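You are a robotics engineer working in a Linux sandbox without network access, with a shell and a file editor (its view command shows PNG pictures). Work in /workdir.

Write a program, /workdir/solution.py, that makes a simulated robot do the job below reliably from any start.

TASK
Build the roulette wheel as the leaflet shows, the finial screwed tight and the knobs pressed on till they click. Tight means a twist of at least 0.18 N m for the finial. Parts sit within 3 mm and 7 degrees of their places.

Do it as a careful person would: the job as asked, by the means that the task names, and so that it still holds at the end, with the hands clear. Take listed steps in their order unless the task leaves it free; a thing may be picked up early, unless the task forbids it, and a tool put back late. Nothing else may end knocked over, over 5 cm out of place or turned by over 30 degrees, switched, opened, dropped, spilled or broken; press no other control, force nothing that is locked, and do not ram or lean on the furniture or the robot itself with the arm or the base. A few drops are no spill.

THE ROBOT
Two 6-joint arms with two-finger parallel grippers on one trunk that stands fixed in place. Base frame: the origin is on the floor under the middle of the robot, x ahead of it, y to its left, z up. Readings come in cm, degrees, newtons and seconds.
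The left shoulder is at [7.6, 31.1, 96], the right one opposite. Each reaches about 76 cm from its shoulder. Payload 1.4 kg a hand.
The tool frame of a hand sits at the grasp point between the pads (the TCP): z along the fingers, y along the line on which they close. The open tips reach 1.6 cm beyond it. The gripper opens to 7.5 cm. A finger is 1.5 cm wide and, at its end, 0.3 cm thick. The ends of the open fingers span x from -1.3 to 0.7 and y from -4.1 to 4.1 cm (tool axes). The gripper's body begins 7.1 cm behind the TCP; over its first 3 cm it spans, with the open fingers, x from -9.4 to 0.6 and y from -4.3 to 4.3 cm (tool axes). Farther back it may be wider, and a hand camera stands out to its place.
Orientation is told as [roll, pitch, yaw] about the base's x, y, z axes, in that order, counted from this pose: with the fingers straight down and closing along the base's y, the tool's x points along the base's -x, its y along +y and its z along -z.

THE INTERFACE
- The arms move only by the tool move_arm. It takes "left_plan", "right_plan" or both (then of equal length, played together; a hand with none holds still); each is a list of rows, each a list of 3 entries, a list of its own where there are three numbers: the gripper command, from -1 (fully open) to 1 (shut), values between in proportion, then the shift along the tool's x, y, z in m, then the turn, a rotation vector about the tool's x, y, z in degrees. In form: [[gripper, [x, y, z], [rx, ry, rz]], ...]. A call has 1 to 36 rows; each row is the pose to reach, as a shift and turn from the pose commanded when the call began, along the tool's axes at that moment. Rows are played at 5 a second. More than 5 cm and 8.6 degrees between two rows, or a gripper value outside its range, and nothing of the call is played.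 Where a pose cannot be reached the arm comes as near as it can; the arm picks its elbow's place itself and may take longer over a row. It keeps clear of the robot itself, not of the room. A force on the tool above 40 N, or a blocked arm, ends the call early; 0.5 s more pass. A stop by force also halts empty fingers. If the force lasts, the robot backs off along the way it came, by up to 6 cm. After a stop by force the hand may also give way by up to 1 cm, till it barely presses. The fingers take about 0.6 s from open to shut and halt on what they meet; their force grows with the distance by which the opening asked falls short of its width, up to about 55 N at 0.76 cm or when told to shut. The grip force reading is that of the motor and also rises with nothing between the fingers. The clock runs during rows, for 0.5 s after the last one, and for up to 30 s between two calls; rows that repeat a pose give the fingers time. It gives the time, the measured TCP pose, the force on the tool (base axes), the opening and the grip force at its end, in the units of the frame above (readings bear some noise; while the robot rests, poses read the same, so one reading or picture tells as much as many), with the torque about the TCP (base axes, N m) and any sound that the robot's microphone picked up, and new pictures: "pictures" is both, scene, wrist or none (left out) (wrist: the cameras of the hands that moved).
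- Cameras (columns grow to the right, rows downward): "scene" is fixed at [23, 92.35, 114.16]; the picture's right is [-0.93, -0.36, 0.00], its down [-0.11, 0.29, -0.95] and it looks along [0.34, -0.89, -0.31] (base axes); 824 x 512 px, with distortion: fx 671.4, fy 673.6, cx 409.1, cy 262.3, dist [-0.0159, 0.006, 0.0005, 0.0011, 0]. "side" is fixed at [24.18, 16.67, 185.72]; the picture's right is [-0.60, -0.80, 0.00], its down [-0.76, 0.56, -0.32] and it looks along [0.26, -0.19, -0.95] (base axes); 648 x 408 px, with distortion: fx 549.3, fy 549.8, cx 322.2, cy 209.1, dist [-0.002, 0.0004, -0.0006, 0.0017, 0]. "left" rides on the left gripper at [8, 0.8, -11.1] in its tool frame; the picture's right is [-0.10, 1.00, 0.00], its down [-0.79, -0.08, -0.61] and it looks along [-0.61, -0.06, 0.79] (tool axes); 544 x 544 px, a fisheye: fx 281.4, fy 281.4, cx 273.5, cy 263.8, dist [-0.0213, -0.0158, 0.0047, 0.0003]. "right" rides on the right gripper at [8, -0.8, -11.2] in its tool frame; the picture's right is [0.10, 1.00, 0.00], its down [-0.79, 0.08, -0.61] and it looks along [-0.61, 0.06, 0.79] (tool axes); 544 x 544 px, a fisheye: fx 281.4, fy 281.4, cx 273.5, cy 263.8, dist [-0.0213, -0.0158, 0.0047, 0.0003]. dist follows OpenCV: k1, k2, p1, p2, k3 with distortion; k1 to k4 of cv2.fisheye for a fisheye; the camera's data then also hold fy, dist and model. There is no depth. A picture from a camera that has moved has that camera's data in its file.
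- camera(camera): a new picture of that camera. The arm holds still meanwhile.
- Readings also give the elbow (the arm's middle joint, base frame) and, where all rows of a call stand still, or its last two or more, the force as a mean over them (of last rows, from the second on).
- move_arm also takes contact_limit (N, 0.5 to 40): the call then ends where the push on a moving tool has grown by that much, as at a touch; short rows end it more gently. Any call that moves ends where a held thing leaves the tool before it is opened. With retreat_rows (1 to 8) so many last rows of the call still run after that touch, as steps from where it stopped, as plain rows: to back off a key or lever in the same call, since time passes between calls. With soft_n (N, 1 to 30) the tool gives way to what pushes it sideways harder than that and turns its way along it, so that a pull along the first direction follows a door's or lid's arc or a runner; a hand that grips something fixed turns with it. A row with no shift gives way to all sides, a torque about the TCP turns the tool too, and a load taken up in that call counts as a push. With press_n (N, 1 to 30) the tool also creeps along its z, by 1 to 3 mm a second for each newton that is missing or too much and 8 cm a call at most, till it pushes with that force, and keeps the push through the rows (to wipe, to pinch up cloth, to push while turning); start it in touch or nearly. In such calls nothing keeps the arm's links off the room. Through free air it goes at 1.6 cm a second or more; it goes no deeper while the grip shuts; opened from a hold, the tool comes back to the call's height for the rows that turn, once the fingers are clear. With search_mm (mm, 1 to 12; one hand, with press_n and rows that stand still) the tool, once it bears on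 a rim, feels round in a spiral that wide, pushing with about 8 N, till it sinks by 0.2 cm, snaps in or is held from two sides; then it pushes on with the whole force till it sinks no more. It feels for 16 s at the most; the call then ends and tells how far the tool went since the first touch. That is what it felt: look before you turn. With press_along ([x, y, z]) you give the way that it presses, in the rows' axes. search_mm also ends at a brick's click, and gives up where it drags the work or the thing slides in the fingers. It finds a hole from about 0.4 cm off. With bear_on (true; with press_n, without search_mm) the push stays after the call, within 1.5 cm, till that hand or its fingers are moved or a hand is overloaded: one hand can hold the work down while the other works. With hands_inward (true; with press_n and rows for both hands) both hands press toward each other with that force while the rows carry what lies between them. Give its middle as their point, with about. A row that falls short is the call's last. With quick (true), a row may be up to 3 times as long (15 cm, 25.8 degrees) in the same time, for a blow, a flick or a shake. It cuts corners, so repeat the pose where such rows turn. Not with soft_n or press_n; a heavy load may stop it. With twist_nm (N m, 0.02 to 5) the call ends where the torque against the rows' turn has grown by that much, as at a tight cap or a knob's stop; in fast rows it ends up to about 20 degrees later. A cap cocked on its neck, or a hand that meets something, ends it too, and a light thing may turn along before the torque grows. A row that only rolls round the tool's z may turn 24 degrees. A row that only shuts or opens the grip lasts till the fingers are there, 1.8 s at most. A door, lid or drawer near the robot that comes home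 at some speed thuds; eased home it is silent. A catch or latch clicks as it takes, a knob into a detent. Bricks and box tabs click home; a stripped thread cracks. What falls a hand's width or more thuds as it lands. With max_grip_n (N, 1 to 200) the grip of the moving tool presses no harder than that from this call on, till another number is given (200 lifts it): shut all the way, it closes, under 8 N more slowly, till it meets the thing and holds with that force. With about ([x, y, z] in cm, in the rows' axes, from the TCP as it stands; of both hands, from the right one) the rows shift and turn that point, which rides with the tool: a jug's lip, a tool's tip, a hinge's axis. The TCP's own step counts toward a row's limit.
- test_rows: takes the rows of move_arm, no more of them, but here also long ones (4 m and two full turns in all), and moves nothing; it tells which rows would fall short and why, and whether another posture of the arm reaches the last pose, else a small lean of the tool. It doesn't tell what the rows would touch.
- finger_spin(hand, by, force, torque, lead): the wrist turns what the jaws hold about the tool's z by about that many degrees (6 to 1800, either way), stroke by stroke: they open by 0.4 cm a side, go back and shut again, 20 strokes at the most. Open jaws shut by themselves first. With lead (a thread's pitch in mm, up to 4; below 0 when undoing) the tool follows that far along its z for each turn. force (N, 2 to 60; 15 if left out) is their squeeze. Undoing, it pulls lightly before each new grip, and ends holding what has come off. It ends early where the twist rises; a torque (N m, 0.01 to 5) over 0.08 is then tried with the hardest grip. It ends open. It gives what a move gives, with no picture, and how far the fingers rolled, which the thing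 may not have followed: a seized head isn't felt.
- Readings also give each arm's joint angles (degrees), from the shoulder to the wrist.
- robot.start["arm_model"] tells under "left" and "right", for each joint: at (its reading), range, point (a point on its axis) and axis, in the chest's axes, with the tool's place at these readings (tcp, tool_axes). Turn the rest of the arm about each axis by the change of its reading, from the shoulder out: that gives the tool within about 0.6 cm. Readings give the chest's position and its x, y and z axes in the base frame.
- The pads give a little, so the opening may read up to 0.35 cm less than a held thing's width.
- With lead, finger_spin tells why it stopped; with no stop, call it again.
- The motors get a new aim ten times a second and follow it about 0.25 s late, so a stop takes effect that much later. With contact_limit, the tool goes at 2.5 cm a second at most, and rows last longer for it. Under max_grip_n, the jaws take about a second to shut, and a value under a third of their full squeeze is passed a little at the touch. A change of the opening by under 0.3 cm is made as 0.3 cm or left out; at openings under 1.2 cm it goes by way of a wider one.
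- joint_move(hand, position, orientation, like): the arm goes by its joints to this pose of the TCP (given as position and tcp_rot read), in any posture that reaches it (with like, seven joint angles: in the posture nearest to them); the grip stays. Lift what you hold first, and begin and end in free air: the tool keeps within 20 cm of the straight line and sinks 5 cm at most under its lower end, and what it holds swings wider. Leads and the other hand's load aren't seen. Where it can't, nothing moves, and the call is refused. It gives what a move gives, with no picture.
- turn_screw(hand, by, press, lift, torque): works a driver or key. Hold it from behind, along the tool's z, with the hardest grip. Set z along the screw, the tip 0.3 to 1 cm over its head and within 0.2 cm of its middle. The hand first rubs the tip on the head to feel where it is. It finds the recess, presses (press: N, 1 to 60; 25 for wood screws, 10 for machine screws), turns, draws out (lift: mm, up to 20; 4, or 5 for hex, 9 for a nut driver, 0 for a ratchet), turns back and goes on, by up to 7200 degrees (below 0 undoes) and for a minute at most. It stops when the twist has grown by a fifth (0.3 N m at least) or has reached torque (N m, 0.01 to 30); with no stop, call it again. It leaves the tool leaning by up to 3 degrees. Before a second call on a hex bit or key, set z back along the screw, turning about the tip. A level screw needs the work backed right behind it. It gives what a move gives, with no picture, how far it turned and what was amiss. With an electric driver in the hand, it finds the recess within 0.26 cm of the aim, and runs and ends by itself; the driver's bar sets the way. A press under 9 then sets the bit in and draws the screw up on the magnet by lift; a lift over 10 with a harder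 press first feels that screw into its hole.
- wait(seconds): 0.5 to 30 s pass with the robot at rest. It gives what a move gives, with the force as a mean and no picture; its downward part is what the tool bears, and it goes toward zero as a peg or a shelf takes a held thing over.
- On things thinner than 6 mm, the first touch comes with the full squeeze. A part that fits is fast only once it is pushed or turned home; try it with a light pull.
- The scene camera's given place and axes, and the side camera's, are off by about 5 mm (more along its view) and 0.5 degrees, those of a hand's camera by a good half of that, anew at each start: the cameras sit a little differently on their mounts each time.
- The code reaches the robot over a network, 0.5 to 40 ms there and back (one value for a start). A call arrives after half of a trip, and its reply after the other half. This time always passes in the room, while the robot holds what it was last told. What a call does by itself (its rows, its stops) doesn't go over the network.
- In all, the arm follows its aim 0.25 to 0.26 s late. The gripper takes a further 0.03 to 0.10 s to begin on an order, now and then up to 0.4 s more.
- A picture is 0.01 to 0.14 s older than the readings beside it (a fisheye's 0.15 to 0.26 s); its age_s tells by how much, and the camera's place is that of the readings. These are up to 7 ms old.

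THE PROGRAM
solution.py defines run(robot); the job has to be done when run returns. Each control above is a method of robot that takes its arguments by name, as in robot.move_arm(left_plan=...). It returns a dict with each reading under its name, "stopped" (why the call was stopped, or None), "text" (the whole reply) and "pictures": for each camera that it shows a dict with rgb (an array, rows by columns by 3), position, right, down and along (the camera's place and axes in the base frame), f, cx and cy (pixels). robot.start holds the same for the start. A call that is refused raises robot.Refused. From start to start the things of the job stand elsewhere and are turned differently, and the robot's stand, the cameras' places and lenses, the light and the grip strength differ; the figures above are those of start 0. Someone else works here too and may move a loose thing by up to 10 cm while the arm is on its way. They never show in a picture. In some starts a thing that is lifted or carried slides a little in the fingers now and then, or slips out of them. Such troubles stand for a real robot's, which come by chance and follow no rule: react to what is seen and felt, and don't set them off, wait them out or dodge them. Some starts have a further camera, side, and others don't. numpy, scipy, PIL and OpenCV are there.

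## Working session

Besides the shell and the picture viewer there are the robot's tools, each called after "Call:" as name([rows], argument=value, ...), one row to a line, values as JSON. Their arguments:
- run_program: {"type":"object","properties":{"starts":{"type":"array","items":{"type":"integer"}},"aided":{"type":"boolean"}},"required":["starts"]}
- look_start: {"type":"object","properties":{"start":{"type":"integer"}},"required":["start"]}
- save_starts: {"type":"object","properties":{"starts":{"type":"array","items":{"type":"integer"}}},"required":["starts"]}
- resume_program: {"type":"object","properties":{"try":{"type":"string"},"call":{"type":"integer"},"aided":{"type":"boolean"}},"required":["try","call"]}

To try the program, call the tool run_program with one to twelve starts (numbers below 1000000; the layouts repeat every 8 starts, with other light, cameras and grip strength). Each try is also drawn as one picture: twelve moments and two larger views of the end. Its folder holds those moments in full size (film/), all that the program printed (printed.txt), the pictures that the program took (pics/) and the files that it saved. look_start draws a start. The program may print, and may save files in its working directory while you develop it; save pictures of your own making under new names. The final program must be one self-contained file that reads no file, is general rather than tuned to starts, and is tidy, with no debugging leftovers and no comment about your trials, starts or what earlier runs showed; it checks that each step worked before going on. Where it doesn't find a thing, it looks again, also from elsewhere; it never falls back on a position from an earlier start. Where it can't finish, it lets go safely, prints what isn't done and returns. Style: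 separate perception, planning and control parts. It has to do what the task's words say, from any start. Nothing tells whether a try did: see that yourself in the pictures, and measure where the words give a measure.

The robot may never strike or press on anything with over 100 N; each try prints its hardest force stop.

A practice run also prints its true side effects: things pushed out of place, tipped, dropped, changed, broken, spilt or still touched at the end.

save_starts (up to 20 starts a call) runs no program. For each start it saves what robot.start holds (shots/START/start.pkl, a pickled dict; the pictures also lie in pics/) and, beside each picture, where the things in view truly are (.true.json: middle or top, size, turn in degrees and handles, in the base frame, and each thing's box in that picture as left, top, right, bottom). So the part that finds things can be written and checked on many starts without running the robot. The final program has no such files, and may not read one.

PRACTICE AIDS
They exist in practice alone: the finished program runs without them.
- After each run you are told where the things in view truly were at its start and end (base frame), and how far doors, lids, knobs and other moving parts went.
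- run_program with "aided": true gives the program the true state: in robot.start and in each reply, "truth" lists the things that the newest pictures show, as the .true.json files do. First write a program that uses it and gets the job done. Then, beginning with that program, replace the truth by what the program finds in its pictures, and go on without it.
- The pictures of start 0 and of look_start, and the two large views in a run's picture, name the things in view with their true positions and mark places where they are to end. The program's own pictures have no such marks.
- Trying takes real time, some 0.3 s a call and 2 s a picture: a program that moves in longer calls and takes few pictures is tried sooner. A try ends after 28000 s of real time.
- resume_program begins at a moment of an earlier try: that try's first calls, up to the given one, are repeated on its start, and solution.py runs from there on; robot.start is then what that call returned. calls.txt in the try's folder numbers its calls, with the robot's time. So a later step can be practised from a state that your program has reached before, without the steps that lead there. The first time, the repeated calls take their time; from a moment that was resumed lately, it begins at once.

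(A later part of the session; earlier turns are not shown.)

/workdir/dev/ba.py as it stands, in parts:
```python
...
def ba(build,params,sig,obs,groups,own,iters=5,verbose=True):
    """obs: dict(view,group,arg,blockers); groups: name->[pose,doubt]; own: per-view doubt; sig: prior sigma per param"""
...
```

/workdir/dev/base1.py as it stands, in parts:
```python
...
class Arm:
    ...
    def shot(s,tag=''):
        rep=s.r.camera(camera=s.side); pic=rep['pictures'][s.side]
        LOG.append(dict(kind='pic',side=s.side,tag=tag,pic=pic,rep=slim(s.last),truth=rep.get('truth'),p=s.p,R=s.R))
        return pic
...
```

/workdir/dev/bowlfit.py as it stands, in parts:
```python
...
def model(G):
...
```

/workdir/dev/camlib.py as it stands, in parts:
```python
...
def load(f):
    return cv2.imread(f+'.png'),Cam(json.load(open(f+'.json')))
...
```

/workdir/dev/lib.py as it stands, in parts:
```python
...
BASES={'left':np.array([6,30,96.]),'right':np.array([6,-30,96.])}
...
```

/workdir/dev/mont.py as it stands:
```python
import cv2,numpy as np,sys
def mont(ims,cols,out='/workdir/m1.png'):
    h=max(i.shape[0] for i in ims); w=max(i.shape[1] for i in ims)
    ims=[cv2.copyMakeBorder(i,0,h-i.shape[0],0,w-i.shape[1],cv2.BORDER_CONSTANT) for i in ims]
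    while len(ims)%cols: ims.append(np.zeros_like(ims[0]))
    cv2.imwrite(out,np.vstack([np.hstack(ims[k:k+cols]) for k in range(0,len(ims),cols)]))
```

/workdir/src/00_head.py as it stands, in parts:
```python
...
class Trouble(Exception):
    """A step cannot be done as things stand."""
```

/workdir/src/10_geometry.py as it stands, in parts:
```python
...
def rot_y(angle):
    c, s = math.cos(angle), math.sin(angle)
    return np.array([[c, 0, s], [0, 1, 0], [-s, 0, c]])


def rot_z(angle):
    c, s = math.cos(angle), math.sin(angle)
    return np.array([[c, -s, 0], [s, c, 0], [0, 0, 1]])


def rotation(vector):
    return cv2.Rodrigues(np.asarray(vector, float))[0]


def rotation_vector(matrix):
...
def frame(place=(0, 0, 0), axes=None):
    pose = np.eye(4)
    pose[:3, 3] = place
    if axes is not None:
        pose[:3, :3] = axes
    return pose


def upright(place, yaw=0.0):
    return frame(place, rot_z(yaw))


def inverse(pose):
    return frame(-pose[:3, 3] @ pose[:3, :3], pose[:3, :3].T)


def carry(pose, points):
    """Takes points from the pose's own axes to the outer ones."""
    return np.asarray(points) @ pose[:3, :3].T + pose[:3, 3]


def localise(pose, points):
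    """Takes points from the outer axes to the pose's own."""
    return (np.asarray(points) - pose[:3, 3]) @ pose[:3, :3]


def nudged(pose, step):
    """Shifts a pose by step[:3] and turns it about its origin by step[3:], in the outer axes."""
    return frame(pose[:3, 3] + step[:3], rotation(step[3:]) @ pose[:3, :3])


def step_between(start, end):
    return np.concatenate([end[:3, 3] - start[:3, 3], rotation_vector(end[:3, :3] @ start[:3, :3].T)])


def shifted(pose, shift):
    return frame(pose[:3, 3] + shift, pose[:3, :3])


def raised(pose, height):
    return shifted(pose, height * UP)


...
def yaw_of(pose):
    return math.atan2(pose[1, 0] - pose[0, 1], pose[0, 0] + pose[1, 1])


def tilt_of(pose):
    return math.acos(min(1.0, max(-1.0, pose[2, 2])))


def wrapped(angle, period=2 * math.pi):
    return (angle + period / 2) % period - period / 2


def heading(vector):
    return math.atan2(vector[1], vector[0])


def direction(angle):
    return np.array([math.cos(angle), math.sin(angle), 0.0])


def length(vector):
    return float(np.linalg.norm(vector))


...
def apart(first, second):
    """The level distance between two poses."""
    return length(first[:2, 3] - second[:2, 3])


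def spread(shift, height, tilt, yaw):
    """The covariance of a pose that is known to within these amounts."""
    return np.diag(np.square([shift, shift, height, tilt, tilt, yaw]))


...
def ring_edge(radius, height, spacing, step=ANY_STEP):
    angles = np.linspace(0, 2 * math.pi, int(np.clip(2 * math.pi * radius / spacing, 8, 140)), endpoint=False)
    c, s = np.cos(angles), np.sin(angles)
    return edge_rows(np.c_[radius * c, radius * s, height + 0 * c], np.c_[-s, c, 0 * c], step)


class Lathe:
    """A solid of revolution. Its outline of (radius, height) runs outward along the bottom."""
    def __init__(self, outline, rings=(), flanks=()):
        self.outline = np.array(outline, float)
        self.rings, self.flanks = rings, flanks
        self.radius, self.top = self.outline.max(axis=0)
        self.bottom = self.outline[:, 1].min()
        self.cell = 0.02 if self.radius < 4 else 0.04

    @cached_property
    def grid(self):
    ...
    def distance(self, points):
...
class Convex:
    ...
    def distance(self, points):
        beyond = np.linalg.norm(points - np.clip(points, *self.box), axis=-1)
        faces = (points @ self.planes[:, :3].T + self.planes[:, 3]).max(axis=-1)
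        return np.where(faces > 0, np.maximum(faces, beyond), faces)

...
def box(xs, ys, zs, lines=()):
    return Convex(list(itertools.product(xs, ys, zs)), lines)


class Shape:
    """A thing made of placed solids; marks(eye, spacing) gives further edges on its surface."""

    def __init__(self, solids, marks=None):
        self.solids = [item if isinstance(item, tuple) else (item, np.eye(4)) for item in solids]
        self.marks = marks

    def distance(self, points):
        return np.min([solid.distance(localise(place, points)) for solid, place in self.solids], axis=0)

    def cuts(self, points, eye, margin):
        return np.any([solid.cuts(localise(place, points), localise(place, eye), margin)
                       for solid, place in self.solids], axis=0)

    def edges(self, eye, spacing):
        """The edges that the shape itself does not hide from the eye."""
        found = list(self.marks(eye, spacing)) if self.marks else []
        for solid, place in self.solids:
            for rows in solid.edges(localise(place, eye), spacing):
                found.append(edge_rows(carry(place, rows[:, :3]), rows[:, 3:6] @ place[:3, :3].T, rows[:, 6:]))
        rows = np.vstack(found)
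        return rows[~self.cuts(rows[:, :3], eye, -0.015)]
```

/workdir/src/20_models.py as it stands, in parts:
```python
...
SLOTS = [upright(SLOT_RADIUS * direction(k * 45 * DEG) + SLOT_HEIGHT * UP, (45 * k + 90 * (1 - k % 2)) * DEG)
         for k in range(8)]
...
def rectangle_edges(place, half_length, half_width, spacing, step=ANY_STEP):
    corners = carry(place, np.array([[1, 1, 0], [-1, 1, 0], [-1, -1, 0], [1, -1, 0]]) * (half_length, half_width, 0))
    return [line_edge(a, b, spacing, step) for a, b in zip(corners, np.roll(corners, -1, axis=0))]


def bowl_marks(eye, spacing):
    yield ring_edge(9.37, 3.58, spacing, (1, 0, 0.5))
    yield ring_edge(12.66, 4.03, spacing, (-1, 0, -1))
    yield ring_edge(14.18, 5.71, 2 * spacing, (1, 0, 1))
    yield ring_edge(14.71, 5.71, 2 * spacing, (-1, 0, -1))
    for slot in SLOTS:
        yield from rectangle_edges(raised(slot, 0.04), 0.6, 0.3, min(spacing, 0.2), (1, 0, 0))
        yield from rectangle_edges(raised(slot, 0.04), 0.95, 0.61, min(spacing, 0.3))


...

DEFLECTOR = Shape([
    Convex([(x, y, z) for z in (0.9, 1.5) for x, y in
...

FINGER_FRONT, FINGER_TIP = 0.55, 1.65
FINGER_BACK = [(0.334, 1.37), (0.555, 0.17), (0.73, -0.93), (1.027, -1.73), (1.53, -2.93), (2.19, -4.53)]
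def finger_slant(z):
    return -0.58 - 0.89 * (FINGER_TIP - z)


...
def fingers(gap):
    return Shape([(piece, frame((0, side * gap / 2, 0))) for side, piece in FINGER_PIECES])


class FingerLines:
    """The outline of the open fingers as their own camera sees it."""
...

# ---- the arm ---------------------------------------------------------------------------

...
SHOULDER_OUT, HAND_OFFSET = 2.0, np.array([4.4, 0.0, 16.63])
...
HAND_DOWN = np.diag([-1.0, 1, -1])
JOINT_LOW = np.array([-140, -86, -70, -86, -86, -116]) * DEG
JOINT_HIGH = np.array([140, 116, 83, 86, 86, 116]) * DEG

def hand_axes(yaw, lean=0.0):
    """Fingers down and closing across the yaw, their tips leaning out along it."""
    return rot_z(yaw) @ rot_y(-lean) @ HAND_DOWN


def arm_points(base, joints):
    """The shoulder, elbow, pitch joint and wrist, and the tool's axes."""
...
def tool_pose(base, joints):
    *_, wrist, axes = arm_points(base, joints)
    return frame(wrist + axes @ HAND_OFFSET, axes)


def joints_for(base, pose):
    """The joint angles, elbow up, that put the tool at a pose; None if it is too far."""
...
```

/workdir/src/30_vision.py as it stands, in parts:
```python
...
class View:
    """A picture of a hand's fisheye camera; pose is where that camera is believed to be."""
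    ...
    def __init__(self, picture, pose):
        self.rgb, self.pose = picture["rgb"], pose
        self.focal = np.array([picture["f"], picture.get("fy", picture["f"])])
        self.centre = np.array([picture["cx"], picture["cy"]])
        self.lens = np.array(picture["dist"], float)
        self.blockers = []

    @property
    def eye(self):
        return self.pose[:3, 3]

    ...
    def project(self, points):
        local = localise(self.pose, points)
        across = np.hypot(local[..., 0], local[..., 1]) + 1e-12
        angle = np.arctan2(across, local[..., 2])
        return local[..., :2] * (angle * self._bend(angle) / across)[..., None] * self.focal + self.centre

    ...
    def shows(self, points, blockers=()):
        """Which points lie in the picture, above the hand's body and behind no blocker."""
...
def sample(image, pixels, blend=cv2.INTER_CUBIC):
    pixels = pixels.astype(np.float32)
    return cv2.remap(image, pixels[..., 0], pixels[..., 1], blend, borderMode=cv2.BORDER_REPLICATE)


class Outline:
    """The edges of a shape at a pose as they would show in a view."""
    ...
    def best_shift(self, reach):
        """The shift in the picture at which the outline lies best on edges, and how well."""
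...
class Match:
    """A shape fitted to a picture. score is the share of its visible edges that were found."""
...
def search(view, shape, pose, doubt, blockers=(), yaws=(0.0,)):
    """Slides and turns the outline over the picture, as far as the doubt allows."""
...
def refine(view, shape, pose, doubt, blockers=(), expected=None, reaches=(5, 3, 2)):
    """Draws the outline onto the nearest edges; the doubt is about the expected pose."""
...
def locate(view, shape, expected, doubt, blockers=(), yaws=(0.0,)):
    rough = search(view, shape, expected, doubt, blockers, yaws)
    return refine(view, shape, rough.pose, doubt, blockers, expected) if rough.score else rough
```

Call:
run_program(starts=[18])

```text
start 18: the program ran to its end; ended at 254 s after 98 calls; force stops 0; side effects: none; picture: runs/010_start18/film.png
truly, at the start (base frame, cm): roulette bowl middle [34.1, -30.6, 76.8], turned -91.0 degrees; ball bearing middle [17.6, -7.4, 74.5], turned -86.0 degrees; roulette rotor middle [42.3, -59.8, 79.0], turned -89.0 degrees; turret middle [28.1, -7.8, 75.7], turned -94.0 degrees; handle cross middle [43.6, -6.9, 74.7], turned -18.0 degrees; ball deflector middle [22.8, -51.2, 76.0], turned -100.0 degrees; ball deflector middle [22.0, -55.7, 76.0], turned -100.0 degrees; ball deflector middle [21.2, -60.3, 76.0], turned -100.0 degrees; ball deflector middle [20.4, -64.8, 76.0], turned -100.0 degrees; ball deflector middle [27.7, -52.1, 76.0], turned -100.0 degrees; ball deflector middle [26.9, -56.6, 76.0], turned -100.0 degrees; ball deflector middle [26.1, -61.1, 76.0], turned -100.0 degrees; ball deflector middle [25.3, -65.7, 76.0], turned -100.0 degrees; finial middle [18.2, 0.9, 75.7], turned -86.0 degrees; handle knob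 middle [26.8, -12.2, 74.9], turned -75.0 degrees; handle knob middle [40.9, 8.2, 74.9], turned -94.0 degrees
truly, at the end (base frame, cm): roulette bowl middle [34.1, -30.6, 76.8], turned -91.0 degrees; ball bearing middle [17.6, -7.4, 74.5], turned -86.0 degrees; roulette rotor middle [42.3, -59.8, 79.0], turned -89.0 degrees; turret middle [28.1, -7.8, 75.7], turned -94.0 degrees; handle cross middle [43.6, -6.9, 74.7], turned -18.0 degrees; ball deflector middle [22.8, -51.2, 76.0], turned -100.0 degrees; ball deflector middle [22.0, -55.7, 76.0], turned -100.0 degrees; ball deflector middle [21.2, -60.3, 76.0], turned -100.0 degrees; ball deflector middle [20.4, -64.8, 76.0], turned -100.0 degrees; ball deflector middle [27.7, -52.1, 76.0], turned -100.0 degrees; ball deflector middle [26.9, -56.6, 76.0], turned -100.0 degrees; ball deflector middle [26.1, -61.1, 76.0], turned -100.0 degrees; ball deflector middle [25.3, -65.7, 76.0], turned -100.0 degrees; finial middle [18.2, 0.9, 75.7], turned -86.0 degrees; handle knob middle [26.8, -12.2, 74.9], turned -75.0 degrees; handle knob middle [40.9, 8.2, 74.9], turned -94.0 degrees
d1 [ 0.    0.48  0.36 -0.21 -0.2  -0.01] [0.18 0.24 0.09 0.07 0.   0.18] [0.13 0.06 0.36] [0.03 0.1  0.11] 0.56
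d3 [ 0.    0.31  0.2  -0.15 -0.2   0.1 ] [0.14 0.25 0.09 0.09 0.   0.16] [0.06 0.05 0.22] [0.04 0.08 0.11] 0.4
d8 [-0.02  0.33  0.19 -0.19 -0.2   0.02] [0.15 0.23 0.08 0.07 0.   0.18] [0.04 0.06 0.23] [0.04 0.09 0.12] 0.87
short [-0.06  0.25  0.17 -0.13 -0.2  -0.04] [0.21 0.45 0.06 0.06 0.   0.22] [0.05 0.09 0.18] [0.03 0.12 0.21] 0.35
dither [ 0.02 -0.   -0.13 -0.03  0.04  0.01] [0.04 0.06 0.07 0.07 0.09 0.07] [-0.08 -0.02 -0.05] [0.02 0.02 0.03] 1.24
hold [-0.05  0.19  0.37 -0.32  0.15 -0.09] [0.17 0.23 0.09 0.06 0.05 0.18] [ 0.07 -0.01  0.24] [0.04 0.08 0.1 ] 1.01
d1 [ 0.06  0.23  0.53 -0.45 -0.03 -0.13] [0.11 0.51 0.25 0.14 0.09 0.18] [ 0.06 -0.    0.43] [0.07 0.08 0.41] 0.6
d3 [-0.03 -0.43  0.46 -0.53  0.05 -0.05] [0.17 0.44 0.2  0.12 0.16 0.21] [-0.05 -0.01 -0.16] [0.05 0.12 0.33] 0.44
d8 [-0.04 -0.06  0.55 -0.54  0.03  0.  ] [0.16 0.51 0.1  0.05 0.13 0.2 ] [0.   0.03 0.2 ] [0.05 0.12 0.43] 1.05
short [ 0.01 -0.57  0.58 -0.51  0.05 -0.1 ] [0.22 0.6  0.08 0.06 0.16 0.22] [ 0.01 -0.01 -0.2 ] [0.08 0.16 0.49] 0.35
dither [ 0.01 -0.05 -0.23  0.03  0.09 -0.07] [0.06 0.1  0.13 0.17 0.05 0.03] [-0.07 -0.07 -0.16] [0.04 0.04 0.12] 1.29
hold [-0.01 -0.07  0.61 -0.7   0.06 -0.13] [0.12 0.55 0.11 0.07 0.11 0.18] [-0.03 -0.01  0.2 ] [0.08 0.06 0.48] 0.85
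```

```bash
cd /workdir/src
cat > 35_calibration.py <<'E'
# ---- where the hands truly are -------------------------------------------------------

class ArmModel:
    """Turns an arm's readings into the true pose of its hand and camera, and back."""

    # Joint offsets, joint gains, sag of three joints, three link lengths, tool shift, base shift.
    DEVIATIONS = np.concatenate([[3 * DEG] * 6, [0.007] * 6, [0.6 * DEG] * 3, [0.008] * 3, [0.1] * 3, [0.2] * 3])

    def __init__(self, base, mount):
        self.base, self.mount = base, mount
        self.errors = np.zeros(len(self.DEVIATIONS))

    def hand(self, joints, errors=None):
        offsets, gains, sag, stretch, tool, base = np.split(self.errors if errors is None else errors,
                                                            (6, 12, 15, 18, 21))
        true = joints + offsets + gains * joints
        true[1:4] += sag * (math.sin(joints[1]), math.cos(joints[1] + joints[2]), math.cos(joints[1:4].sum()))
        *points, axes = arm_points(self.base + base, true)
        return frame(points[-1] + stretch @ np.diff(points, axis=0) + axes @ (HAND_OFFSET + tool), axes)

    def joints(self, pose):
        """The readings at which the hand is truly at a pose; None if it is out of reach."""
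        wanted = joints = joints_for(self.base, pose)
        for _ in range(3):
            reached = None if joints is None else joints_for(self.base, self.hand(joints))
            if reached is None:
                return None
            joints = joints + wanted - reached
        return joints

    def sight_fingers(self, shots):
        """Finds the camera's true place on the hand from pictures of the fingers."""
        doubt = spread(0.35, 0.35, 0.25 * DEG, 0.25 * DEG)
        prior = np.linalg.inv(doubt)
        matches = [locate(View(shot.picture, self.mount), FingerLines(shot.gap), np.eye(4), doubt) for shot in shots]
        matches = [match for match in matches if match.score > 0.55]
        if not matches:
            raise Trouble("a hand camera does not show its fingers")
        steps = np.array([step_between(np.eye(4), match.pose) for match in matches])
        usual = np.argsort(np.linalg.norm(steps - np.median(steps, axis=0), axis=1))[:max(1, len(steps) * 4 // 5)]
        total = prior + sum(matches[k].information for k in usual)
        step = np.linalg.solve(total, sum((matches[k].information + prior) @ steps[k] for k in usual))
        self.mount = inverse(nudged(np.eye(4), step)) @ self.mount


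@dataclass
class Shot:
    """A picture with the readings beside it."""
    model: ArmModel
    picture: dict
    joints: np.ndarray
    gap: float

    def view(self):
        hand = self.model.hand(self.joints)
        view = View(self.picture, hand @ self.model.mount)
        view.hand, view.blockers = hand, [(fingers(self.gap), hand, 0.08), (PLATE, np.eye(4), 0.5)]
        return view


class Sighting:
    """The bowl as one shot shows it, relative to the hand."""

    NOISE = spread(0.06, 0.04, 0.12 * DEG, 0.16 * DEG)

    def __init__(self, shot, view, match):
        self.model, self.joints = shot.model, shot.joints
        self.hand_in_bowl = inverse(match.pose) @ view.hand
        to_hand = np.eye(6)
        to_hand[:3, 3:] = np.cross(np.eye(3), view.hand[:3, 3] - match.pose[:3, 3]).T
        own = np.linalg.inv(match.information + np.linalg.inv(spread(3, 3, 0.2, 0.2)))
        self.weight = np.linalg.inv(np.linalg.cholesky(to_hand @ own @ to_hand.T + self.NOISE))
        self.bowl = match.pose


def calibrate(sightings, stands):
    """Fits the arms' errors so that the bowl stands still and level.

    stands numbers, for each sighting, the place where the bowl then stood. Gives the errors
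    of each arm, the bowl's pose at each stand, and how badly each sighting fits.
    """
    models = list(dict.fromkeys(sighting.model for sighting in sightings))
    size, deviations = len(ArmModel.DEVIATIONS), ArmModel.DEVIATIONS
    first = [sightings[stands.index(stand)].bowl for stand in range(max(stands) + 1)]
    values = np.concatenate([model.errors / deviations for model in models]
                            + [[*bowl[:2, 3], yaw_of(bowl)] for bowl in first] + [[first[0][2, 3]]])
    free = size * len(models)
    prior = np.where(np.arange(len(values)) < free, 1.0, 1e-6)

    def misfit(sighting, own):
        hand = sighting.model.hand(sighting.joints, own[:size] * deviations)
        x, y, yaw, height = own[size:]
        return sighting.weight @ step_between(hand, upright((x, y, height), yaw) @ sighting.hand_in_bowl)

    for attempt in range(4):
        normal, pull, misfits = np.diag(prior), -prior * values * (prior == 1), []
        for sighting, stand in zip(sightings, stands):
            used = np.r_[size * models.index(sighting.model) + np.arange(size), free + 3 * stand + np.arange(3), -1]
            errors = misfit(sighting, values[used])
            slopes = np.array([misfit(sighting, values[used] + 1e-4 * axis) - errors for axis in np.eye(len(used))]) * 1e4
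            weight = 1 / (1 + errors @ errors / 25) if attempt else 1
            normal[np.ix_(used, used)] += weight * slopes @ slopes.T
            pull[used] -= weight * slopes @ errors
            misfits.append(length(errors))
        values = values + np.linalg.solve(normal, pull)
    bowls = [upright((x, y, values[-1]), yaw) for x, y, yaw in values[free:-1].reshape(-1, 3)]
    errors = {model: values[size * k:size * (k + 1)] * deviations for k, model in enumerate(models)}
    cost = values[:free] @ values[:free] + 25 * np.log1p(np.square(misfits) / 25).sum()
    return Calibration(errors, bowls, misfits, cost)


@dataclass
class Calibration:
    errors: dict
    bowls: list
    misfits: list
    cost: float


# ---- finding the bowl ----------------------------------------------------------------

def spot_bowl(view):
    """Seeks the bowl's light ring anywhere in a view, at any depth; gives its rough pose."""
    half, pace = 150, 0.012
    steps = np.arange(-half, half + 1) * pace
    rays = np.dstack([*np.meshgrid(steps, steps), -np.ones((len(steps),) * 2)])
    points = view.eye + 30 * rays
    seen = view.shows(points[::3, ::3].reshape(-1, 3)).reshape(points[::3, ::3].shape[:2]).astype(np.uint8)
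    seen = cv2.erode(cv2.resize(seen, rays.shape[:2]), np.ones((5, 5), np.uint8))
    tones, level = (sample(image, view.project(points), cv2.INTER_LINEAR) for image in view.tones)
    warmth = cv2.GaussianBlur((tones[..., 0] + 0.7 * tones[..., 2]) / (level + 10), (0, 0), 1)
    slopes = [cv2.Sobel(warmth, cv2.CV_32F, *order, scale=1 / 8) for order in ((1, 0), (0, 1))]
    slopes = [part * seen / (np.hypot(*slopes) + 0.04) for part in slopes]
    best = (0.0, None)
    for depth in np.geomspace(17, 48, 28):
        inner, outer = 9.37 / (depth + 0.45) / pace, 12.66 / depth / pace
        x, y = np.meshgrid(*[np.arange(-int(outer) - 3, int(outer) + 4, dtype=np.float32)] * 2)
        radius = np.hypot(x, y) + 1e-6
        rings = (np.exp(-(radius - inner) ** 2 / 3) / inner - np.exp(-(radius - outer) ** 2 / 3) / outer) / (38 * radius)
        score = sum(cv2.filter2D(part, -1, (rings * axis).astype(np.float32), borderType=cv2.BORDER_CONSTANT)
                    for part, axis in zip(slopes, (x, y)))
        at = np.unravel_index(score.argmax(), score.shape)
        if score[at] > best[0]:
            best = (score[at], upright(view.eye + depth * rays[at] - 4.03 * UP))
    return best


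def fit_bowl(view, expected, doubt, blockers=(), yaw_known=True):
    """Fits the bowl by its rings first and then by its slots."""
    rough = search(view, BOWL_RINGS, expected, doubt, blockers)
    pose = refine(view, BOWL_RINGS, rough.pose, doubt, blockers, expected, (10, 5, 3)).pose
    turns = np.arange(-6, 7, 1.5) if yaw_known else np.arange(-45, 45, 1.5)
    outlines = [Outline(view, BOWL_SLOTS, pose @ upright((0, 0, 0), turn * DEG), blockers) for turn in turns]
    pose = max(outlines, key=lambda outline: outline.best_shift(2)[1] if len(outline) else 0).pose
    return refine(view, BOWL, pose, doubt, blockers, reaches=(4, 2.5, 2))
E
python - <<'E'
s=open('20_models.py').read()
a=s.index('def bowl_marks'); b=s.index('DEFLECTOR = ')
s=s[:a]+'''def bowl_rings(spacing):
    return [ring_edge(9.37, 3.58, spacing, (1, 0, 0.5)), ring_edge(12.66, 4.03, spacing, (-1, 0, -1)),
            ring_edge(14.18, 5.71, 2 * spacing, (1, 0, 1)), ring_edge(14.71, 5.71, 2 * spacing, (-1, 0, -1))]


def bowl_slots(spacing):
    return [edge for slot in SLOTS for edge in
            rectangle_edges(raised(slot, 0.04), 0.6, 0.3, min(spacing, 0.2), (1, 0, 0))
            + rectangle_edges(raised(slot, 0.04), 0.95, 0.61, min(spacing, 0.3))]


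BOWL_BODY = Lathe([(0, 0), (15.15, 0), (15.15, 5.3), (14.8, 5.65), (14.0, 5.65), (12.7, 3.98), (9.4, 3.54),
                   (9.4, 1.1), (0.6, 1.1), (0.6, 4.0), (0.4, 4.3), (0, 4.3)])
BOWL_RINGS, BOWL_SLOTS = Shape([BOWL_BODY], bowl_rings), Shape([BOWL_BODY], bowl_slots)
BOWL = Shape([BOWL_BODY], lambda spacing: bowl_rings(spacing) + bowl_slots(spacing))

'''+s[b:]
s=s.replace('''# ---- the arm ----''','''@lru_cache(maxsize=64)
def hand_balls(gap):
    """Balls (x, y, z, radius) that cover the hand, its camera and the camera's bracket."""
    balls = [(x, side * (gap / 2 + y), z, 0.03 + 0.06 * (FINGER_TIP - z))
             for thickness, z in [(0.3, FINGER_TIP), (0.43, 0.9), *FINGER_BACK[1:], (3.0, -6.5)]
             for x in np.linspace(finger_slant(z), FINGER_FRONT, 3 if z > -2 else 5)
             for y in ((0.1, thickness) if z > -1 else (thickness,)) for side in (-1, 1)]
    balls += [(x, y, -8.6, 2.0) for x in (-8.2, -5.6, -3.0, -0.6) for y in (-3.0, 0, 3.0)]
    balls += [(8, y, -11.1, 1.9) for y in (-0.8, 0.8)]
    return np.array(balls + [(5, 0, -13, 2), (1.5, 0, -14, 2), (-4.4, 0, -12, 3.6), (-4.4, 0, -16.6, 4.2)])


# ---- the arm ----''')
s=s.replace('''def hand_axes(''','''PLATE = Shape([box((-8, 16), (-42, 42), (79, 85.2))])


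def hand_axes(''').replace("* DEG\n\n\nPLATE","* DEG\nPLATE")
s+='''

def arm_balls(base, joints):
    """Balls that cover the forearm and the wrist with its motor."""
    _, elbow, pitch, wrist, _ = arm_points(base, joints)
    outward = (rot_z(joints[0]) @ rot_y(joints[1:4].sum()))[:, 2]
    centres = [*np.linspace(elbow, pitch, 6), wrist + 3.5 * outward, wrist + 7 * outward]
    return np.c_[centres, [4.5] * 6 + [4, 4]]
'''
open('20_models.py','w').write(s)
s=open('10_geometry.py').read()
s=s.replace("marks(eye, spacing) gives","marks(spacing) gives").replace("list(self.marks(eye, spacing))","list(self.marks(spacing))")
s=s.replace('''        self.cell = 0.02 if self.radius < 4 else 0.04
''','''        self.cell = 0.02 if self.radius < 4 else 0.04
        self.corners = np.vstack([ring_edge(radius, height, 1.5)[:, :3] for radius, height in self.outline])
''')
s=s.replace('''        self.marks = marks
''','''        self.marks = marks
        self.corners = np.vstack([carry(place, solid.corners) for solid, place in self.solids])
        self.extent = np.linalg.norm(self.corners, axis=1).max()
''')
open('10_geometry.py','w').write(s)
s=open('30_vision.py').read()
s=s.replace("        self.blockers = []\n","        self.hand, self.blockers = None, []\n")
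open('30_vision.py','w').write(s)
E
cat > 50_space.py <<'E'
# ======================================================================================
# Planning
# ======================================================================================

def hand_yaw(pose):
    return heading(pose[:3, 1]) - math.pi / 2


def arc_between(base, start, end):
    """Poses from start to end round an arm's base; a load that is upright at both ends stays so."""
    def polar(pose):
        out = pose[:3, 3] - base
        swing = heading(out - pose[:3, :3] @ HAND_OFFSET)
        yaw = swing + wrapped(hand_yaw(pose) - swing)
        return np.array([heading(out), length(out[:2]), out[2], yaw]), rot_z(-yaw) @ pose[:3, :3]

    (first, first_axes), (last, last_axes) = polar(start), polar(end)
    tipping, change = rotation_vector(last_axes @ first_axes.T), last - first
    travel = length([change[0] * max(first[1], last[1]), change[1], change[2]])
    count = 1 + int(max(travel / 1.5, math.hypot(change[3], length(tipping)) / (6 * DEG)))
    poses = []
    for part in np.arange(1, count + 1) / count:
        swing, out, up, yaw = first + part * change
        poses.append(frame(base + out * direction(swing) + up * UP, rot_z(yaw) @ rotation(part * tipping) @ first_axes))
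    return poses


def line_between(start, end, pace=1.0, turn=5 * DEG):
    step = step_between(start, end)
    count = 1 + int(max(length(step[:3]) / pace, length(step[3:]) / turn))
    return [nudged(start, step * k / count) for k in range(1, count + 1)]


@dataclass
class Space:
    """What one arm has to keep clear of: the table, placed shapes and the other arm's balls."""
    model: ArmModel
    table: float
    obstacles: list
    other_arm: np.ndarray

    def balls(self, joints, gap):
        hand = hand_balls(round(gap, 1))
        return np.vstack([np.c_[carry(self.model.hand(joints), hand[:, :3]), hand[:, 3]],
                          arm_balls(self.model.base, joints)])

    def room(self, pose, gap, load=None, reserve=0.0):
        """The least clearance with the hand at a pose; load is (shape, its pose in the hand)."""
        joints = self.model.joints(pose)
        if joints is None or (joints < JOINT_LOW + reserve).any() or (joints > JOINT_HIGH - reserve).any():
            return -np.inf
        if joints[2] < JOINT_LOW[2] + 3 * reserve:
            return -np.inf
        balls = self.balls(joints, gap)
        if load:
            corners = carry(pose @ load[1], load[0].corners)
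            balls = np.vstack([balls, np.c_[corners, np.zeros(len(corners))]])
        centres, radii = balls[:, :3], balls[:, 3]
        least = min(3.0, (centres[:, 2] - radii).min() - self.table, self.plate_room(pose, joints, gap, load))
        for shape, place in self.obstacles:
            local = localise(place, centres)
            near = np.linalg.norm(local, axis=1) - radii < shape.extent + least
            if near.any():
                least = min(least, (shape.distance(local[near]) - radii[near]).min())
        large = radii > 1
        gaps = np.linalg.norm(centres[large, None] - self.other_arm[:, :3], axis=2) - self.other_arm[:, 3]
        return min(least, (gaps - radii[large, None]).min())

    def plate_room(self, pose, joints, gap, load):
        """The robot holds off from its own shoulder plate by its readings, so those count too."""
        if pose[0, 3] > 34:
            return np.inf
        hand = hand_balls(round(gap, 1))
        rooms = [(PLATE.distance(carry(place, hand[:, :3])) - hand[:, 3]).min() - margin
                 for place, margin in ((pose, 0.5), (tool_pose(self.model.base, joints), 0.4))]
        if load:
            rooms.append(PLATE.distance(carry(pose @ load[1], load[0].corners)).min())
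        return min(rooms)

    def route(self, start, end, gap, load=None):
        """A way that rises, swings over and comes down, no higher than it has to."""
        ends = [self.room(pose, gap, load) for pose in (start, end)]
        if ends[1] == -np.inf:
            raise Trouble("a place is out of reach")
        highest = max(start[2, 3], end[2, 3])
        for wanted in (1.5, 0.8, 0.3):
            for rise, (back, front) in itertools.product((0, 2, 4, 7, 11, 16), ((0, 0), (2, 2), (-4, -4))):
                tops = [shifted(pose, (highest + rise - pose[2, 3]) * UP + out * self.outward(pose) * bool(rise))
                        for pose, out in ((start, back), (end, front))]
                path = line_between(start, tops[0]) + arc_between(self.model.base, *tops) + line_between(tops[1], end)
                if all(self.room(pose, gap, load) >= self.needed(pose, (start, end), ends, wanted) for pose in path):
                    return path
        raise Trouble("there is no free way for the arm")

    def outward(self, pose):
        return direction(heading(pose[:3, 3] - self.model.base))

    @staticmethod
    def needed(pose, ends, rooms, wanted):
        """Near an end that is itself tight, a way may be about as tight."""
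        return min(wanted, *(max(room, -3) - 0.25 + 0.25 * apart(pose, end) for end, room in zip(ends, rooms)))
E
cat > 60_arm.py <<'E'
# ======================================================================================
# Control
# ======================================================================================

OPEN = 7.5
SHAKE = np.array([0.5, 1.2, 1.1, 0.8, 0.6, 0.5]) * DEG


def reading_of(reply, side):
    turn = Rotation.from_euler("xyz", reply[side + "_tcp_rot"], degrees=True).as_matrix()
    return frame(reply[side + "_position"], turn @ HAND_DOWN)


def camera_of(picture):
    left, _, right = np.linalg.svd(np.array([picture["right"], picture["down"], picture["along"]], float).T)
    return frame(picture["position"], left @ right)


class Arm:
    """Moves one hand to true poses. Friction in the joints is shaken out by a fading quiver."""

    def __init__(self, robot, side):
        self.robot, self.side, self.reply = robot, side, robot.start
        self.aim = reading_of(self.reply, side)
        base = np.array(self.reply["chest position"], float) + (6, 30 if side == "left" else -30, 0)
        self.model = ArmModel(base, inverse(self.aim) @ camera_of(self.reply["pictures"][side]))
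        self.opening = OPEN
        self.lag = np.zeros(6)
        self.load = None

    @property
    def joints(self):
        return joints_for(self.model.base, reading_of(self.reply, self.side))

    @property
    def hand(self):
        return self.model.hand(self.joints)

    @property
    def gap(self):
        return self.reply[self.side + "_finger_gap"]

    @property
    def force(self):
        return np.array(self.reply.get(self.side + "_mean force", self.reply[self.side + "_force"]))

    def aim_for(self, pose):
        joints = self.model.joints(pose)
        if joints is None:
            raise Trouble("a place is out of reach")
        return joints + self.lag

    def play(self, aims, **options):
        """Plays rows of joint angles; gives False if the robot stopped short."""
        poses = [self.aim]
        for joints in aims:
            poses += line_between(poses[-1], tool_pose(self.model.base, joints), 4.9, 8.5 * DEG)
        for first in range(1, len(poses), 36):
            steps = [inverse(self.aim) @ pose for pose in poses[first:first + 36]]
            rows = [[1 - 2 * self.opening / OPEN, (step[:3, 3] / 100).tolist(),
                     (rotation_vector(step[:3, :3]) / DEG).tolist()] for step in steps]
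            self.reply = self.robot.move_arm(**{self.side + "_plan": rows}, **options)
            self.aim = self.aim @ steps[-1]
            if self.reply["stopped"]:
                self.aim = tool_pose(self.model.base, self.joints + self.lag)
                return False
        return True

    def follow(self, path, speed=4.0, settle=False):
        """Runs along a dense path at so many cm a row, starting and ending gently."""
        aims = np.array([joints_for(self.model.base, self.aim)] + [self.aim_for(pose) for pose in path])
        poses = [self.hand] + path
        steps = [step_between(a, b) for a, b in zip(poses, poses[1:])]
        rows = np.cumsum([0] + [max(length(step[:3]) / speed, length(step[3:]) / (7.5 * DEG), 1e-6) for step in steps])
        count = math.ceil(rows[-1]) + 1
        paces = np.minimum(1, 0.5 * np.minimum(np.arange(1, count + 1), np.arange(count, 0, -1)))
        times = np.cumsum(paces) / paces.sum() * rows[-1]
        aims = list(np.array([np.interp(times, rows, column) for column in aims.T]).T)
        done = self.play(aims + (quiver([aims[-1]] * 10, 1.0, 0.0) if settle else [aims[-1]]))
        if done and settle:
            self.lag = aims[-1] - self.joints
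        return done

    def settle(self, pose, within=0.05):
        """Brings the hand, in free air, exactly to a nearby pose."""
        for _ in range(3):
            if not self.follow(line_between(self.hand, pose), 1.5, settle=True):
                return False
            if length(self.hand[:3, 3] - pose[:3, 3]) < within:
                break
        return True

    def set_grip(self, opening, **options):
        self.opening = opening
        return self.play([joints_for(self.model.base, self.aim)] * 2, **options)

    def shoot(self):
        picture = self.robot.camera(camera=self.side)["pictures"][self.side]
        return Shot(self.model, picture, self.joints, self.gap)


def quiver(aims, first, last):
    """Adds to rows of joint angles a to-and-fro whose strength runs from first to last."""
    strengths = np.linspace(first, last, len(aims))
    return [aim + SHAKE * strength * (-1) ** k for k, (aim, strength) in enumerate(zip(aims, strengths))]
E
cd ../dev; cat > t_spot.py <<'E'
from lib import *
ims=[]
for k in range(16):
    s=pickle.load(open(f'../shots/{k}/start.pkl','rb'))
    if k==0: print(s.keys())
    for side in SIDES:
        pic=s['pictures'][side]; rd=reading_of(s,side); M=ArmModel(BASES[side],inverse(rd)@camera_of(pic)); v=Shot(M,pic,joints_for(M.base,rd),7.5).view()
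        t=time.time(); sc,T=spot_bowl(v); t=time.time()-t
        m=fit_bowl(v,T,spread(1.5,1.5,4*DEG,.5),yaw_known=False)
        print(k,side,round(sc,2),T[:3,3],round(m.score,2),round(m.share,2),m.pose[:3,3],round(yaw_of(m.pose)/DEG,1),round(tilt_of(m.pose)/DEG,1),round(t,2))
E
python t_spot.py
```

```text
dict_keys(['stopped', 'text', 'time', 'left_position', 'left_tcp_rot', 'left_force', 'left_ft_torque', 'left_finger_gap', 'left_grasp_force', 'left_joint angles', 'left_elbow', 'right_position', 'right_tcp_rot', 'right_force', 'right_ft_torque', 'right_finger_gap', 'right_grasp_force', 'right_joint angles', 'right_elbow', 'chest position', 'chest axes', 'pictures', 'arm_model'])
0 left 0.34 [63.41 -2.2  65.38] 0.63 0.59 [58.96  3.65 70.01] 29.5 3.7 0.46
0 right 0.26 [62.59  7.51 71.7 ] 0.86 0.5 [60.87  4.32 74.14] -0.5 1.3 0.33
1 left 0.44 [47.95  3.7  74.01] 0.89 0.82 [47.85  3.65 74.23] -41.8 1.8 0.34
1 right 0.52 [49.55  2.01 71.56] 0.83 0.97 [49.35  1.51 72.02] 41.7 2.5 0.41
2 left 0.51 [ 34.26 -29.44  70.46] 0.87 0.96 [ 33.46 -28.3   72.21] -0.8 4.2 0.41
2 right 0.5 [ 33.63 -29.68  73.91] 0.89 0.9 [ 33.43 -29.77  74.38] 0.8 2.3 0.41
3 left 0.49 [ 30.92 -30.87  74.29] 0.78 0.98 [ 31.19 -31.07  74.34] 0.9 4.2 0.35
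3 right 0.52 [ 31.39 -31.33  73.96] 0.81 0.98 [ 31.35 -31.19  74.42] -0.1 3.9 0.33
4 left 0.46 [45.41  1.52 74.04] 0.86 0.84 [45.45  1.6  74.5 ] 41.8 1.0 0.82
4 right 0.39 [47.41  3.88 70.15] 0.84 0.96 [45.63  1.5  72.12] 41.9 3.2 0.41
5 left 0.48 [ 32.12 -30.44  76.5 ] 0.87 0.99 [ 32.84 -31.78  75.54] -0.8 2.8 0.43
5 right 0.55 [ 32.62 -30.41  73.76] 0.87 0.97 [ 32.4  -30.57  74.27] -1.9 0.6 0.43
6 left 0.43 [47.25  3.65 74.09] 0.88 0.83 [47.43  3.46 74.25] -43.3 1.6 0.42
6 right 0.35 [45.95  5.67 71.39] 0.83 0.92 [45.21  4.15 72.56] -41.2 1.9 0.44
7 left 0.53 [ 34.4  -31.71  75.27] 0.82 1.0 [ 34.59 -31.98  75.19] 0.3 2.7 0.45
7 right 0.58 [ 33.48 -30.38  73.99] 0.89 0.97 [ 33.54 -30.21  74.11] -2.8 1.8 0.46
8 left 0.35 [62.43 -0.7  66.41] 0.81 0.59 [59.62  3.27 69.65] -3.4 3.3 0.47
8 right 0.24 [71.62 20.21 61.31] 0.66 0.6 [69.86 19.15 64.13] -5.3 5.7 0.46
9 left 0.44 [47.97  4.21 74.25] 0.86 0.83 [47.96  4.34 74.92] -41.9 1.1 0.46
9 right 0.44 [50.83  3.6  70.12] 0.86 0.94 [49.14  1.11 72.14] 41.8 2.7 0.46
10 left 0.46 [ 33.63 -28.87  71.8 ] 0.9 0.86 [ 33.3  -28.07  73.05] -0.8 4.1 0.45
10 right 0.57 [ 33.33 -29.68  72.85] 0.92 0.97 [ 33.06 -29.6   73.47] 0.6 2.5 0.38
11 left 0.53 [ 31.96 -31.48  73.03] 0.86 1.0 [ 31.52 -30.77  74.09] 1.5 3.9 0.34
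11 right 0.55 [ 31.79 -30.64  72.17] 0.88 0.99 [ 31.73 -30.88  73.48] -0.4 3.6 0.33
12 left 0.45 [45.36  1.5  74.06] 0.88 0.86 [45.4   1.36 74.09] 41.9 0.9 0.34
12 right 0.42 [46.86  3.09 70.12] 0.85 0.97 [45.48  1.27 71.84] 41.8 3.3 0.37
13 left 0.49 [ 32.37 -30.77  76.39] 0.83 0.97 [ 32.78 -31.75  75.76] -0.6 2.7 0.37
13 right 0.4 [ 32.13 -30.87  73.78] 0.91 0.87 [ 32.17 -30.78  74.21] -2.2 1.1 0.41
14 left 0.42 [47.36  3.04 74.09] 0.88 0.83 [47.13  3.19 74.9 ] -43.2 1.8 0.48
14 right 0.51 [45.25  4.89 71.79] 0.9 1.0 [45.05  4.05 72.64] -41.7 1.6 0.46
15 left 0.51 [ 33.43 -31.08  76.44] 0.81 0.98 [ 33.89 -31.79  76.1 ] -0.3 3.1 0.6
15 right 0.29 [ 32.99 -34.06  77.1 ] 0.64 0.62 [ 33.19 -33.94  77.32] -2.1 2.4 0.57
```

```bash
cd /workdir/src; cat > 55_views.py <<'E'
# ---- where to look from ----------------------------------------------------------------

def polar_pose(base, swing, reach, height, yaw=0.0, lean=0.0):
    """A hand pose by its bearing and distance from an arm's base; yaw counts from that bearing."""
    return frame(base + reach * direction(swing) + height * UP, hand_axes(swing + yaw, lean))


def survey_poses(base):
    """High poses from which one hand's camera sees its half of the table."""
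    inward = -np.sign(base[1])
    return [polar_pose(base, inward * swing * DEG, reach, height, inward * yaw * DEG, lean * DEG)
            for swing, reach, height, yaw, lean in
            ((-40, 32, 2, 0, 3), (-5, 42, 4, 0, 15), (0, 25, 0, 0, 0), (38, 42, 2, -10, 12), (48, 32, 0, -45, 0))]


def calibration_poses(space, shot, bowl, count):
    """Postures, as unlike each other as can be, from which the camera sees much of the bowl."""
    base, random = space.model.base, np.random.default_rng(0)
    ring = carry(bowl, [slot[:3, 3] for slot in SLOTS])
    far = length((bowl[:3, 3] - base)[:2])
    view, found = View(shot.picture, None), []
    for _ in range(1500):
        pose = polar_pose(base, heading(bowl[:3, 3] - base) + random.uniform(-0.8, 0.8), random.uniform(20, min(far + 6, 60)),
                          bowl[2, 3] - base[2] + random.uniform(16, 25), random.uniform(-1.2, 1.2), random.uniform(-0.2, 0.8))
        view.pose, view.blockers = pose @ space.model.mount, [(fingers(OPEN), pose, 0), (PLATE, np.eye(4), 0)]
        distance = length(view.eye - bowl[:3, 3])
        if distance < 46 and view.eye[2] - bowl[2, 3] > 0.55 * distance and view.shows(ring).sum() >= 6:
            if space.room(pose, OPEN, reserve=8 * DEG) > 2.5:
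                found.append((distance, pose))
    found = [pose for _, pose in sorted(found, key=lambda item: item[0])[:max(20, len(found) // 2)]]
    joints = np.array([space.model.joints(pose) for pose in found]).reshape(-1, 6) * (1, 1.5, 1.5, 1, 1.3, 0.6)
    chosen = [0] if found else []
    while 0 < len(chosen) < min(count, len(found)):
        chosen.append(np.linalg.norm(joints[:, None] - joints[chosen], axis=2).min(axis=1).argmax())
    return sorted((found[k] for k in chosen), key=hand_yaw)
E
python - <<'E'
s=open('60_arm.py').read(); s=s.replace("OPEN = 7.5\n",""); open('60_arm.py','w').write(s)
s=open('20_models.py').read(); s=s.replace("FINGER_FRONT, FINGER_TIP = 0.55, 1.65","OPEN, FINGER_FRONT, FINGER_TIP = 7.5, 0.55, 1.65"); open('20_models.py','w').write(s)
E
cat > 70_cell.py <<'E'
@dataclass(eq=False)
class Thing:
    shape: Shape
    pose: np.ndarray


class Cell:
    """The two arms and what is known of the table and the things on it."""

    def __init__(self, robot):
        self.robot = robot
        self.arms = [Arm(robot, side) for side in SIDES]
        self.table, self.bowl, self.things = -np.inf, None, []
        self.overview = []

    def other(self, arm):
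        return self.arms[1 - self.arms.index(arm)]

    def space(self, arm, without=(), floor=0.0):
        other = self.other(arm)
        balls = Space(other.model, 0, [], None).balls(other.joints, other.gap)
        balls[:, 3] += 1
        obstacles = [(thing.shape, thing.pose) for thing in self.things if thing not in without]
        return Space(arm.model, self.table + floor, obstacles, balls[balls[:, 3] > 1.3])

    def go(self, arm, pose, floor=0.0, settle=True):
        path = self.space(arm, floor=floor).route(arm.hand, pose, max(arm.gap, arm.opening), arm.load)
        return arm.follow(path, 3.0 if arm.load else 4.5, settle)

    def park(self, arm, floor=0.0):
        outward = np.sign(arm.model.base[1])
        self.go(arm, polar_pose(arm.model.base, outward * 40 * DEG, 27, 3, 0, 5 * DEG), floor, settle=False)

    def survey(self):
        """Looks over the table with both hands and learns the arms' errors from the bowl."""
        shots = []
        for arm in self.arms:
            for pose, opening in zip(survey_poses(arm.model.base), itertools.cycle((OPEN, 5.5, 3.5))):
                arm.opening = opening
                self.go(arm, pose)
                shots.append(arm.shoot())
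            arm.opening = OPEN
            self.park(arm)
            arm.model.sight_fingers([shot for shot in shots if shot.model is arm.model])
        self.overview = list(shots)
        sightings = [sighting for sighting in map(sight_bowl, shots) if sighting]
        if not sightings:
            raise Trouble("the bowl is nowhere to be seen")
        self.learn(sightings)
        for arm in self.arms:
            for pose in calibration_poses(self.space(arm, floor=11), shots[0], self.bowl.pose, 6):
                self.go(arm, pose, floor=11)
                shot = arm.shoot()
                self.overview.append(shot)
                sightings += filter(None, [sight_bowl(shot, self.bowl.pose)])
            self.park(arm, floor=11)
        self.learn(sightings)

    def learn(self, sightings):
        result = calibrate_allowing_a_move(sightings)
        for model, errors in result.errors.items():
            model.errors = errors
        self.bowl = Thing(BOWL, result.bowls[-1])
        self.table, self.things = self.bowl.pose[2, 3], [self.bowl]
        note("learn", len(sightings), result.cost, np.round(result.misfits, 1), self.bowl.pose[:3, 3], yaw_of(self.bowl.pose) / DEG, len(result.bowls))
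E
cat >> 35_calibration.py <<'E'


def sight_bowl(shot, expected=None):
    """The bowl in a shot of an arm whose errors are not yet known; None if it does not show well."""
    view, doubt = shot.view(), spread(1.5, 1.5, 4 * DEG, 0.5)
    for pose in [expected, None][expected is None:]:
        pose = spot_bowl(view)[1] if pose is None else pose
        match = fit_bowl(view, pose, doubt, yaw_known=False) if pose is not None else Match(pose)
        distance = length(view.eye - match.pose[:3, 3]) if match.score else np.inf
        if match.score > 0.75 and match.share > 0.45 and distance < 52 and tilt_of(match.pose) < 11 * DEG:
            return Sighting(shot, view, match)
    return None
E
python - <<'E'
s=open('35_calibration.py').read()
s=s.replace('''        x, y, yaw, height = own[size:]
        return sighting.weight @ step_between(hand, upright((x, y, height), yaw) @ sighting.hand_in_bowl)
''','''        x, y, yaw, height = own[size:]
        seen = yaw_of(sighting.bowl)
        bowl = upright((x, y, height), seen + wrapped(yaw - seen, 90 * DEG))
        return sighting.weight @ step_between(hand, bowl @ sighting.hand_in_bowl)
''')
s=s.replace('''@dataclass
class Calibration:
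    errors: dict
    bowls: list
    misfits: list
    cost: float
''','''def calibrate_allowing_a_move(sightings):
    """As calibrate; if the sightings disagree, the bowl may have been moved between two of them."""
    count = len(sightings)
    still = calibrate(sightings, [0] * count)
    if max(still.misfits) < 6:
        return still
    moved = [calibrate(sightings, [0] * first + [1] * (count - first)) for first in range(1, count)]
    return min([still] + moved, key=lambda result: result.cost + 20 * len(result.bowls))
''')
s=s.replace('''def calibrate(sightings''','''@dataclass
class Calibration:
    errors: dict
    bowls: list
    misfits: list
    cost: float


def calibrate(sightings''',1)
open('35_calibration.py','w').write(s)
E
cd ../dev; cat > tail.py <<'E'

# ---------------- dev harness ----------------
import pickle, os, time, traceback, copy
np.set_printoptions(precision=2,suppress=True,linewidth=200)
LOG=[]; NOTES=[]; T0=time.time()
def note(*a):
    s=' '.join(('%.2f'%x if isinstance(x,float) else str(x)) for x in a); NOTES.append('[%d %.0fs] '%(len(LOG),time.time()-T0)+s)
    with open('notes.txt','a') as f: f.write(NOTES[-1]+'\n')
class Recorder:
    def __init__(s,robot): s._r=robot; s.start=robot.start; s.Refused=robot.Refused
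    def __getattr__(s,name):
        if name.startswith('_'): raise AttributeError(name)
        f=getattr(s._r,name)
        def call(**kw):
            rep=f(**kw); LOG.append((name,kw,{k:v for k,v in rep.items() if k not in('scene','side','left','right')}))
            if rep.get('stopped'): note('STOPPED',name,rep['stopped'])
            return rep
        return call
def truth(name):
    for _,_,rep in LOG[::-1]:
        t=[t for t in rep.get('truth') or [] if name in t['name']]
        if t: return t
    return []
class Pick(pickle.Pickler):
    def persistent_id(s,o):
        if isinstance(o,Recorder): return 'robot'
        return NAMED.get(id(o))
NAMED={}
def checkpoint(name,obj):
    NAMED.update({id(v):k for k,v in globals().items() if isinstance(v,(Shape,Lathe,Convex,type)) or type(v).__name__=='Kind'})
    NAMED.pop(id(type),None)
    for k in [k for k,v in NAMED.items() if isinstance(globals()[v],type) and globals()[v].__module__!=__name__]: NAMED.pop(k)
    with open('ck_%s.pkl'%name,'wb') as f: Pick(f).dump(obj)
    note('checkpoint',name,'call',len(LOG))
def restore(path,robot):
    class U(pickle.Unpickler):
        def persistent_load(s,k): return robot if k=='robot' else globals()[k]
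    return U(open(path,'rb')).load()
def run(robot):
    r=Recorder(robot)
    try: main(r)
    except Exception: note(traceback.format_exc()); print(traceback.format_exc()[-600:])
    finally: pickle.dump((robot.start,LOG),open('log.pkl','wb'))
E
cat > build.sh <<'E'
#!/bin/bash
# usage: build.sh < main code   (dev build)
cd /workdir; (for f in src/*.py; do cat $f; echo; echo; done; cat dev/tail.py; cat) > solution.py; python -m py_compile solution.py
E
chmod +x build.sh
cat >> lib.py <<'E'
import traceback
def note(*a): print(*a)
def load_ck(run,name,robot=None):
    class U(pickle.Unpickler):
        def persistent_load(s,k): return robot if k=='robot' else globals()[k]
    return U(open(f'/workdir/runs/{run}/ck_{name}.pkl','rb')).load()
def load_log(run): return pickle.load(open(f'/workdir/runs/{run}/log.pkl','rb'))
E
./build.sh <<'E'
def main(robot):
    c=Cell(robot); c.survey(); checkpoint('survey',c)
E
```

```text
(no output)
```

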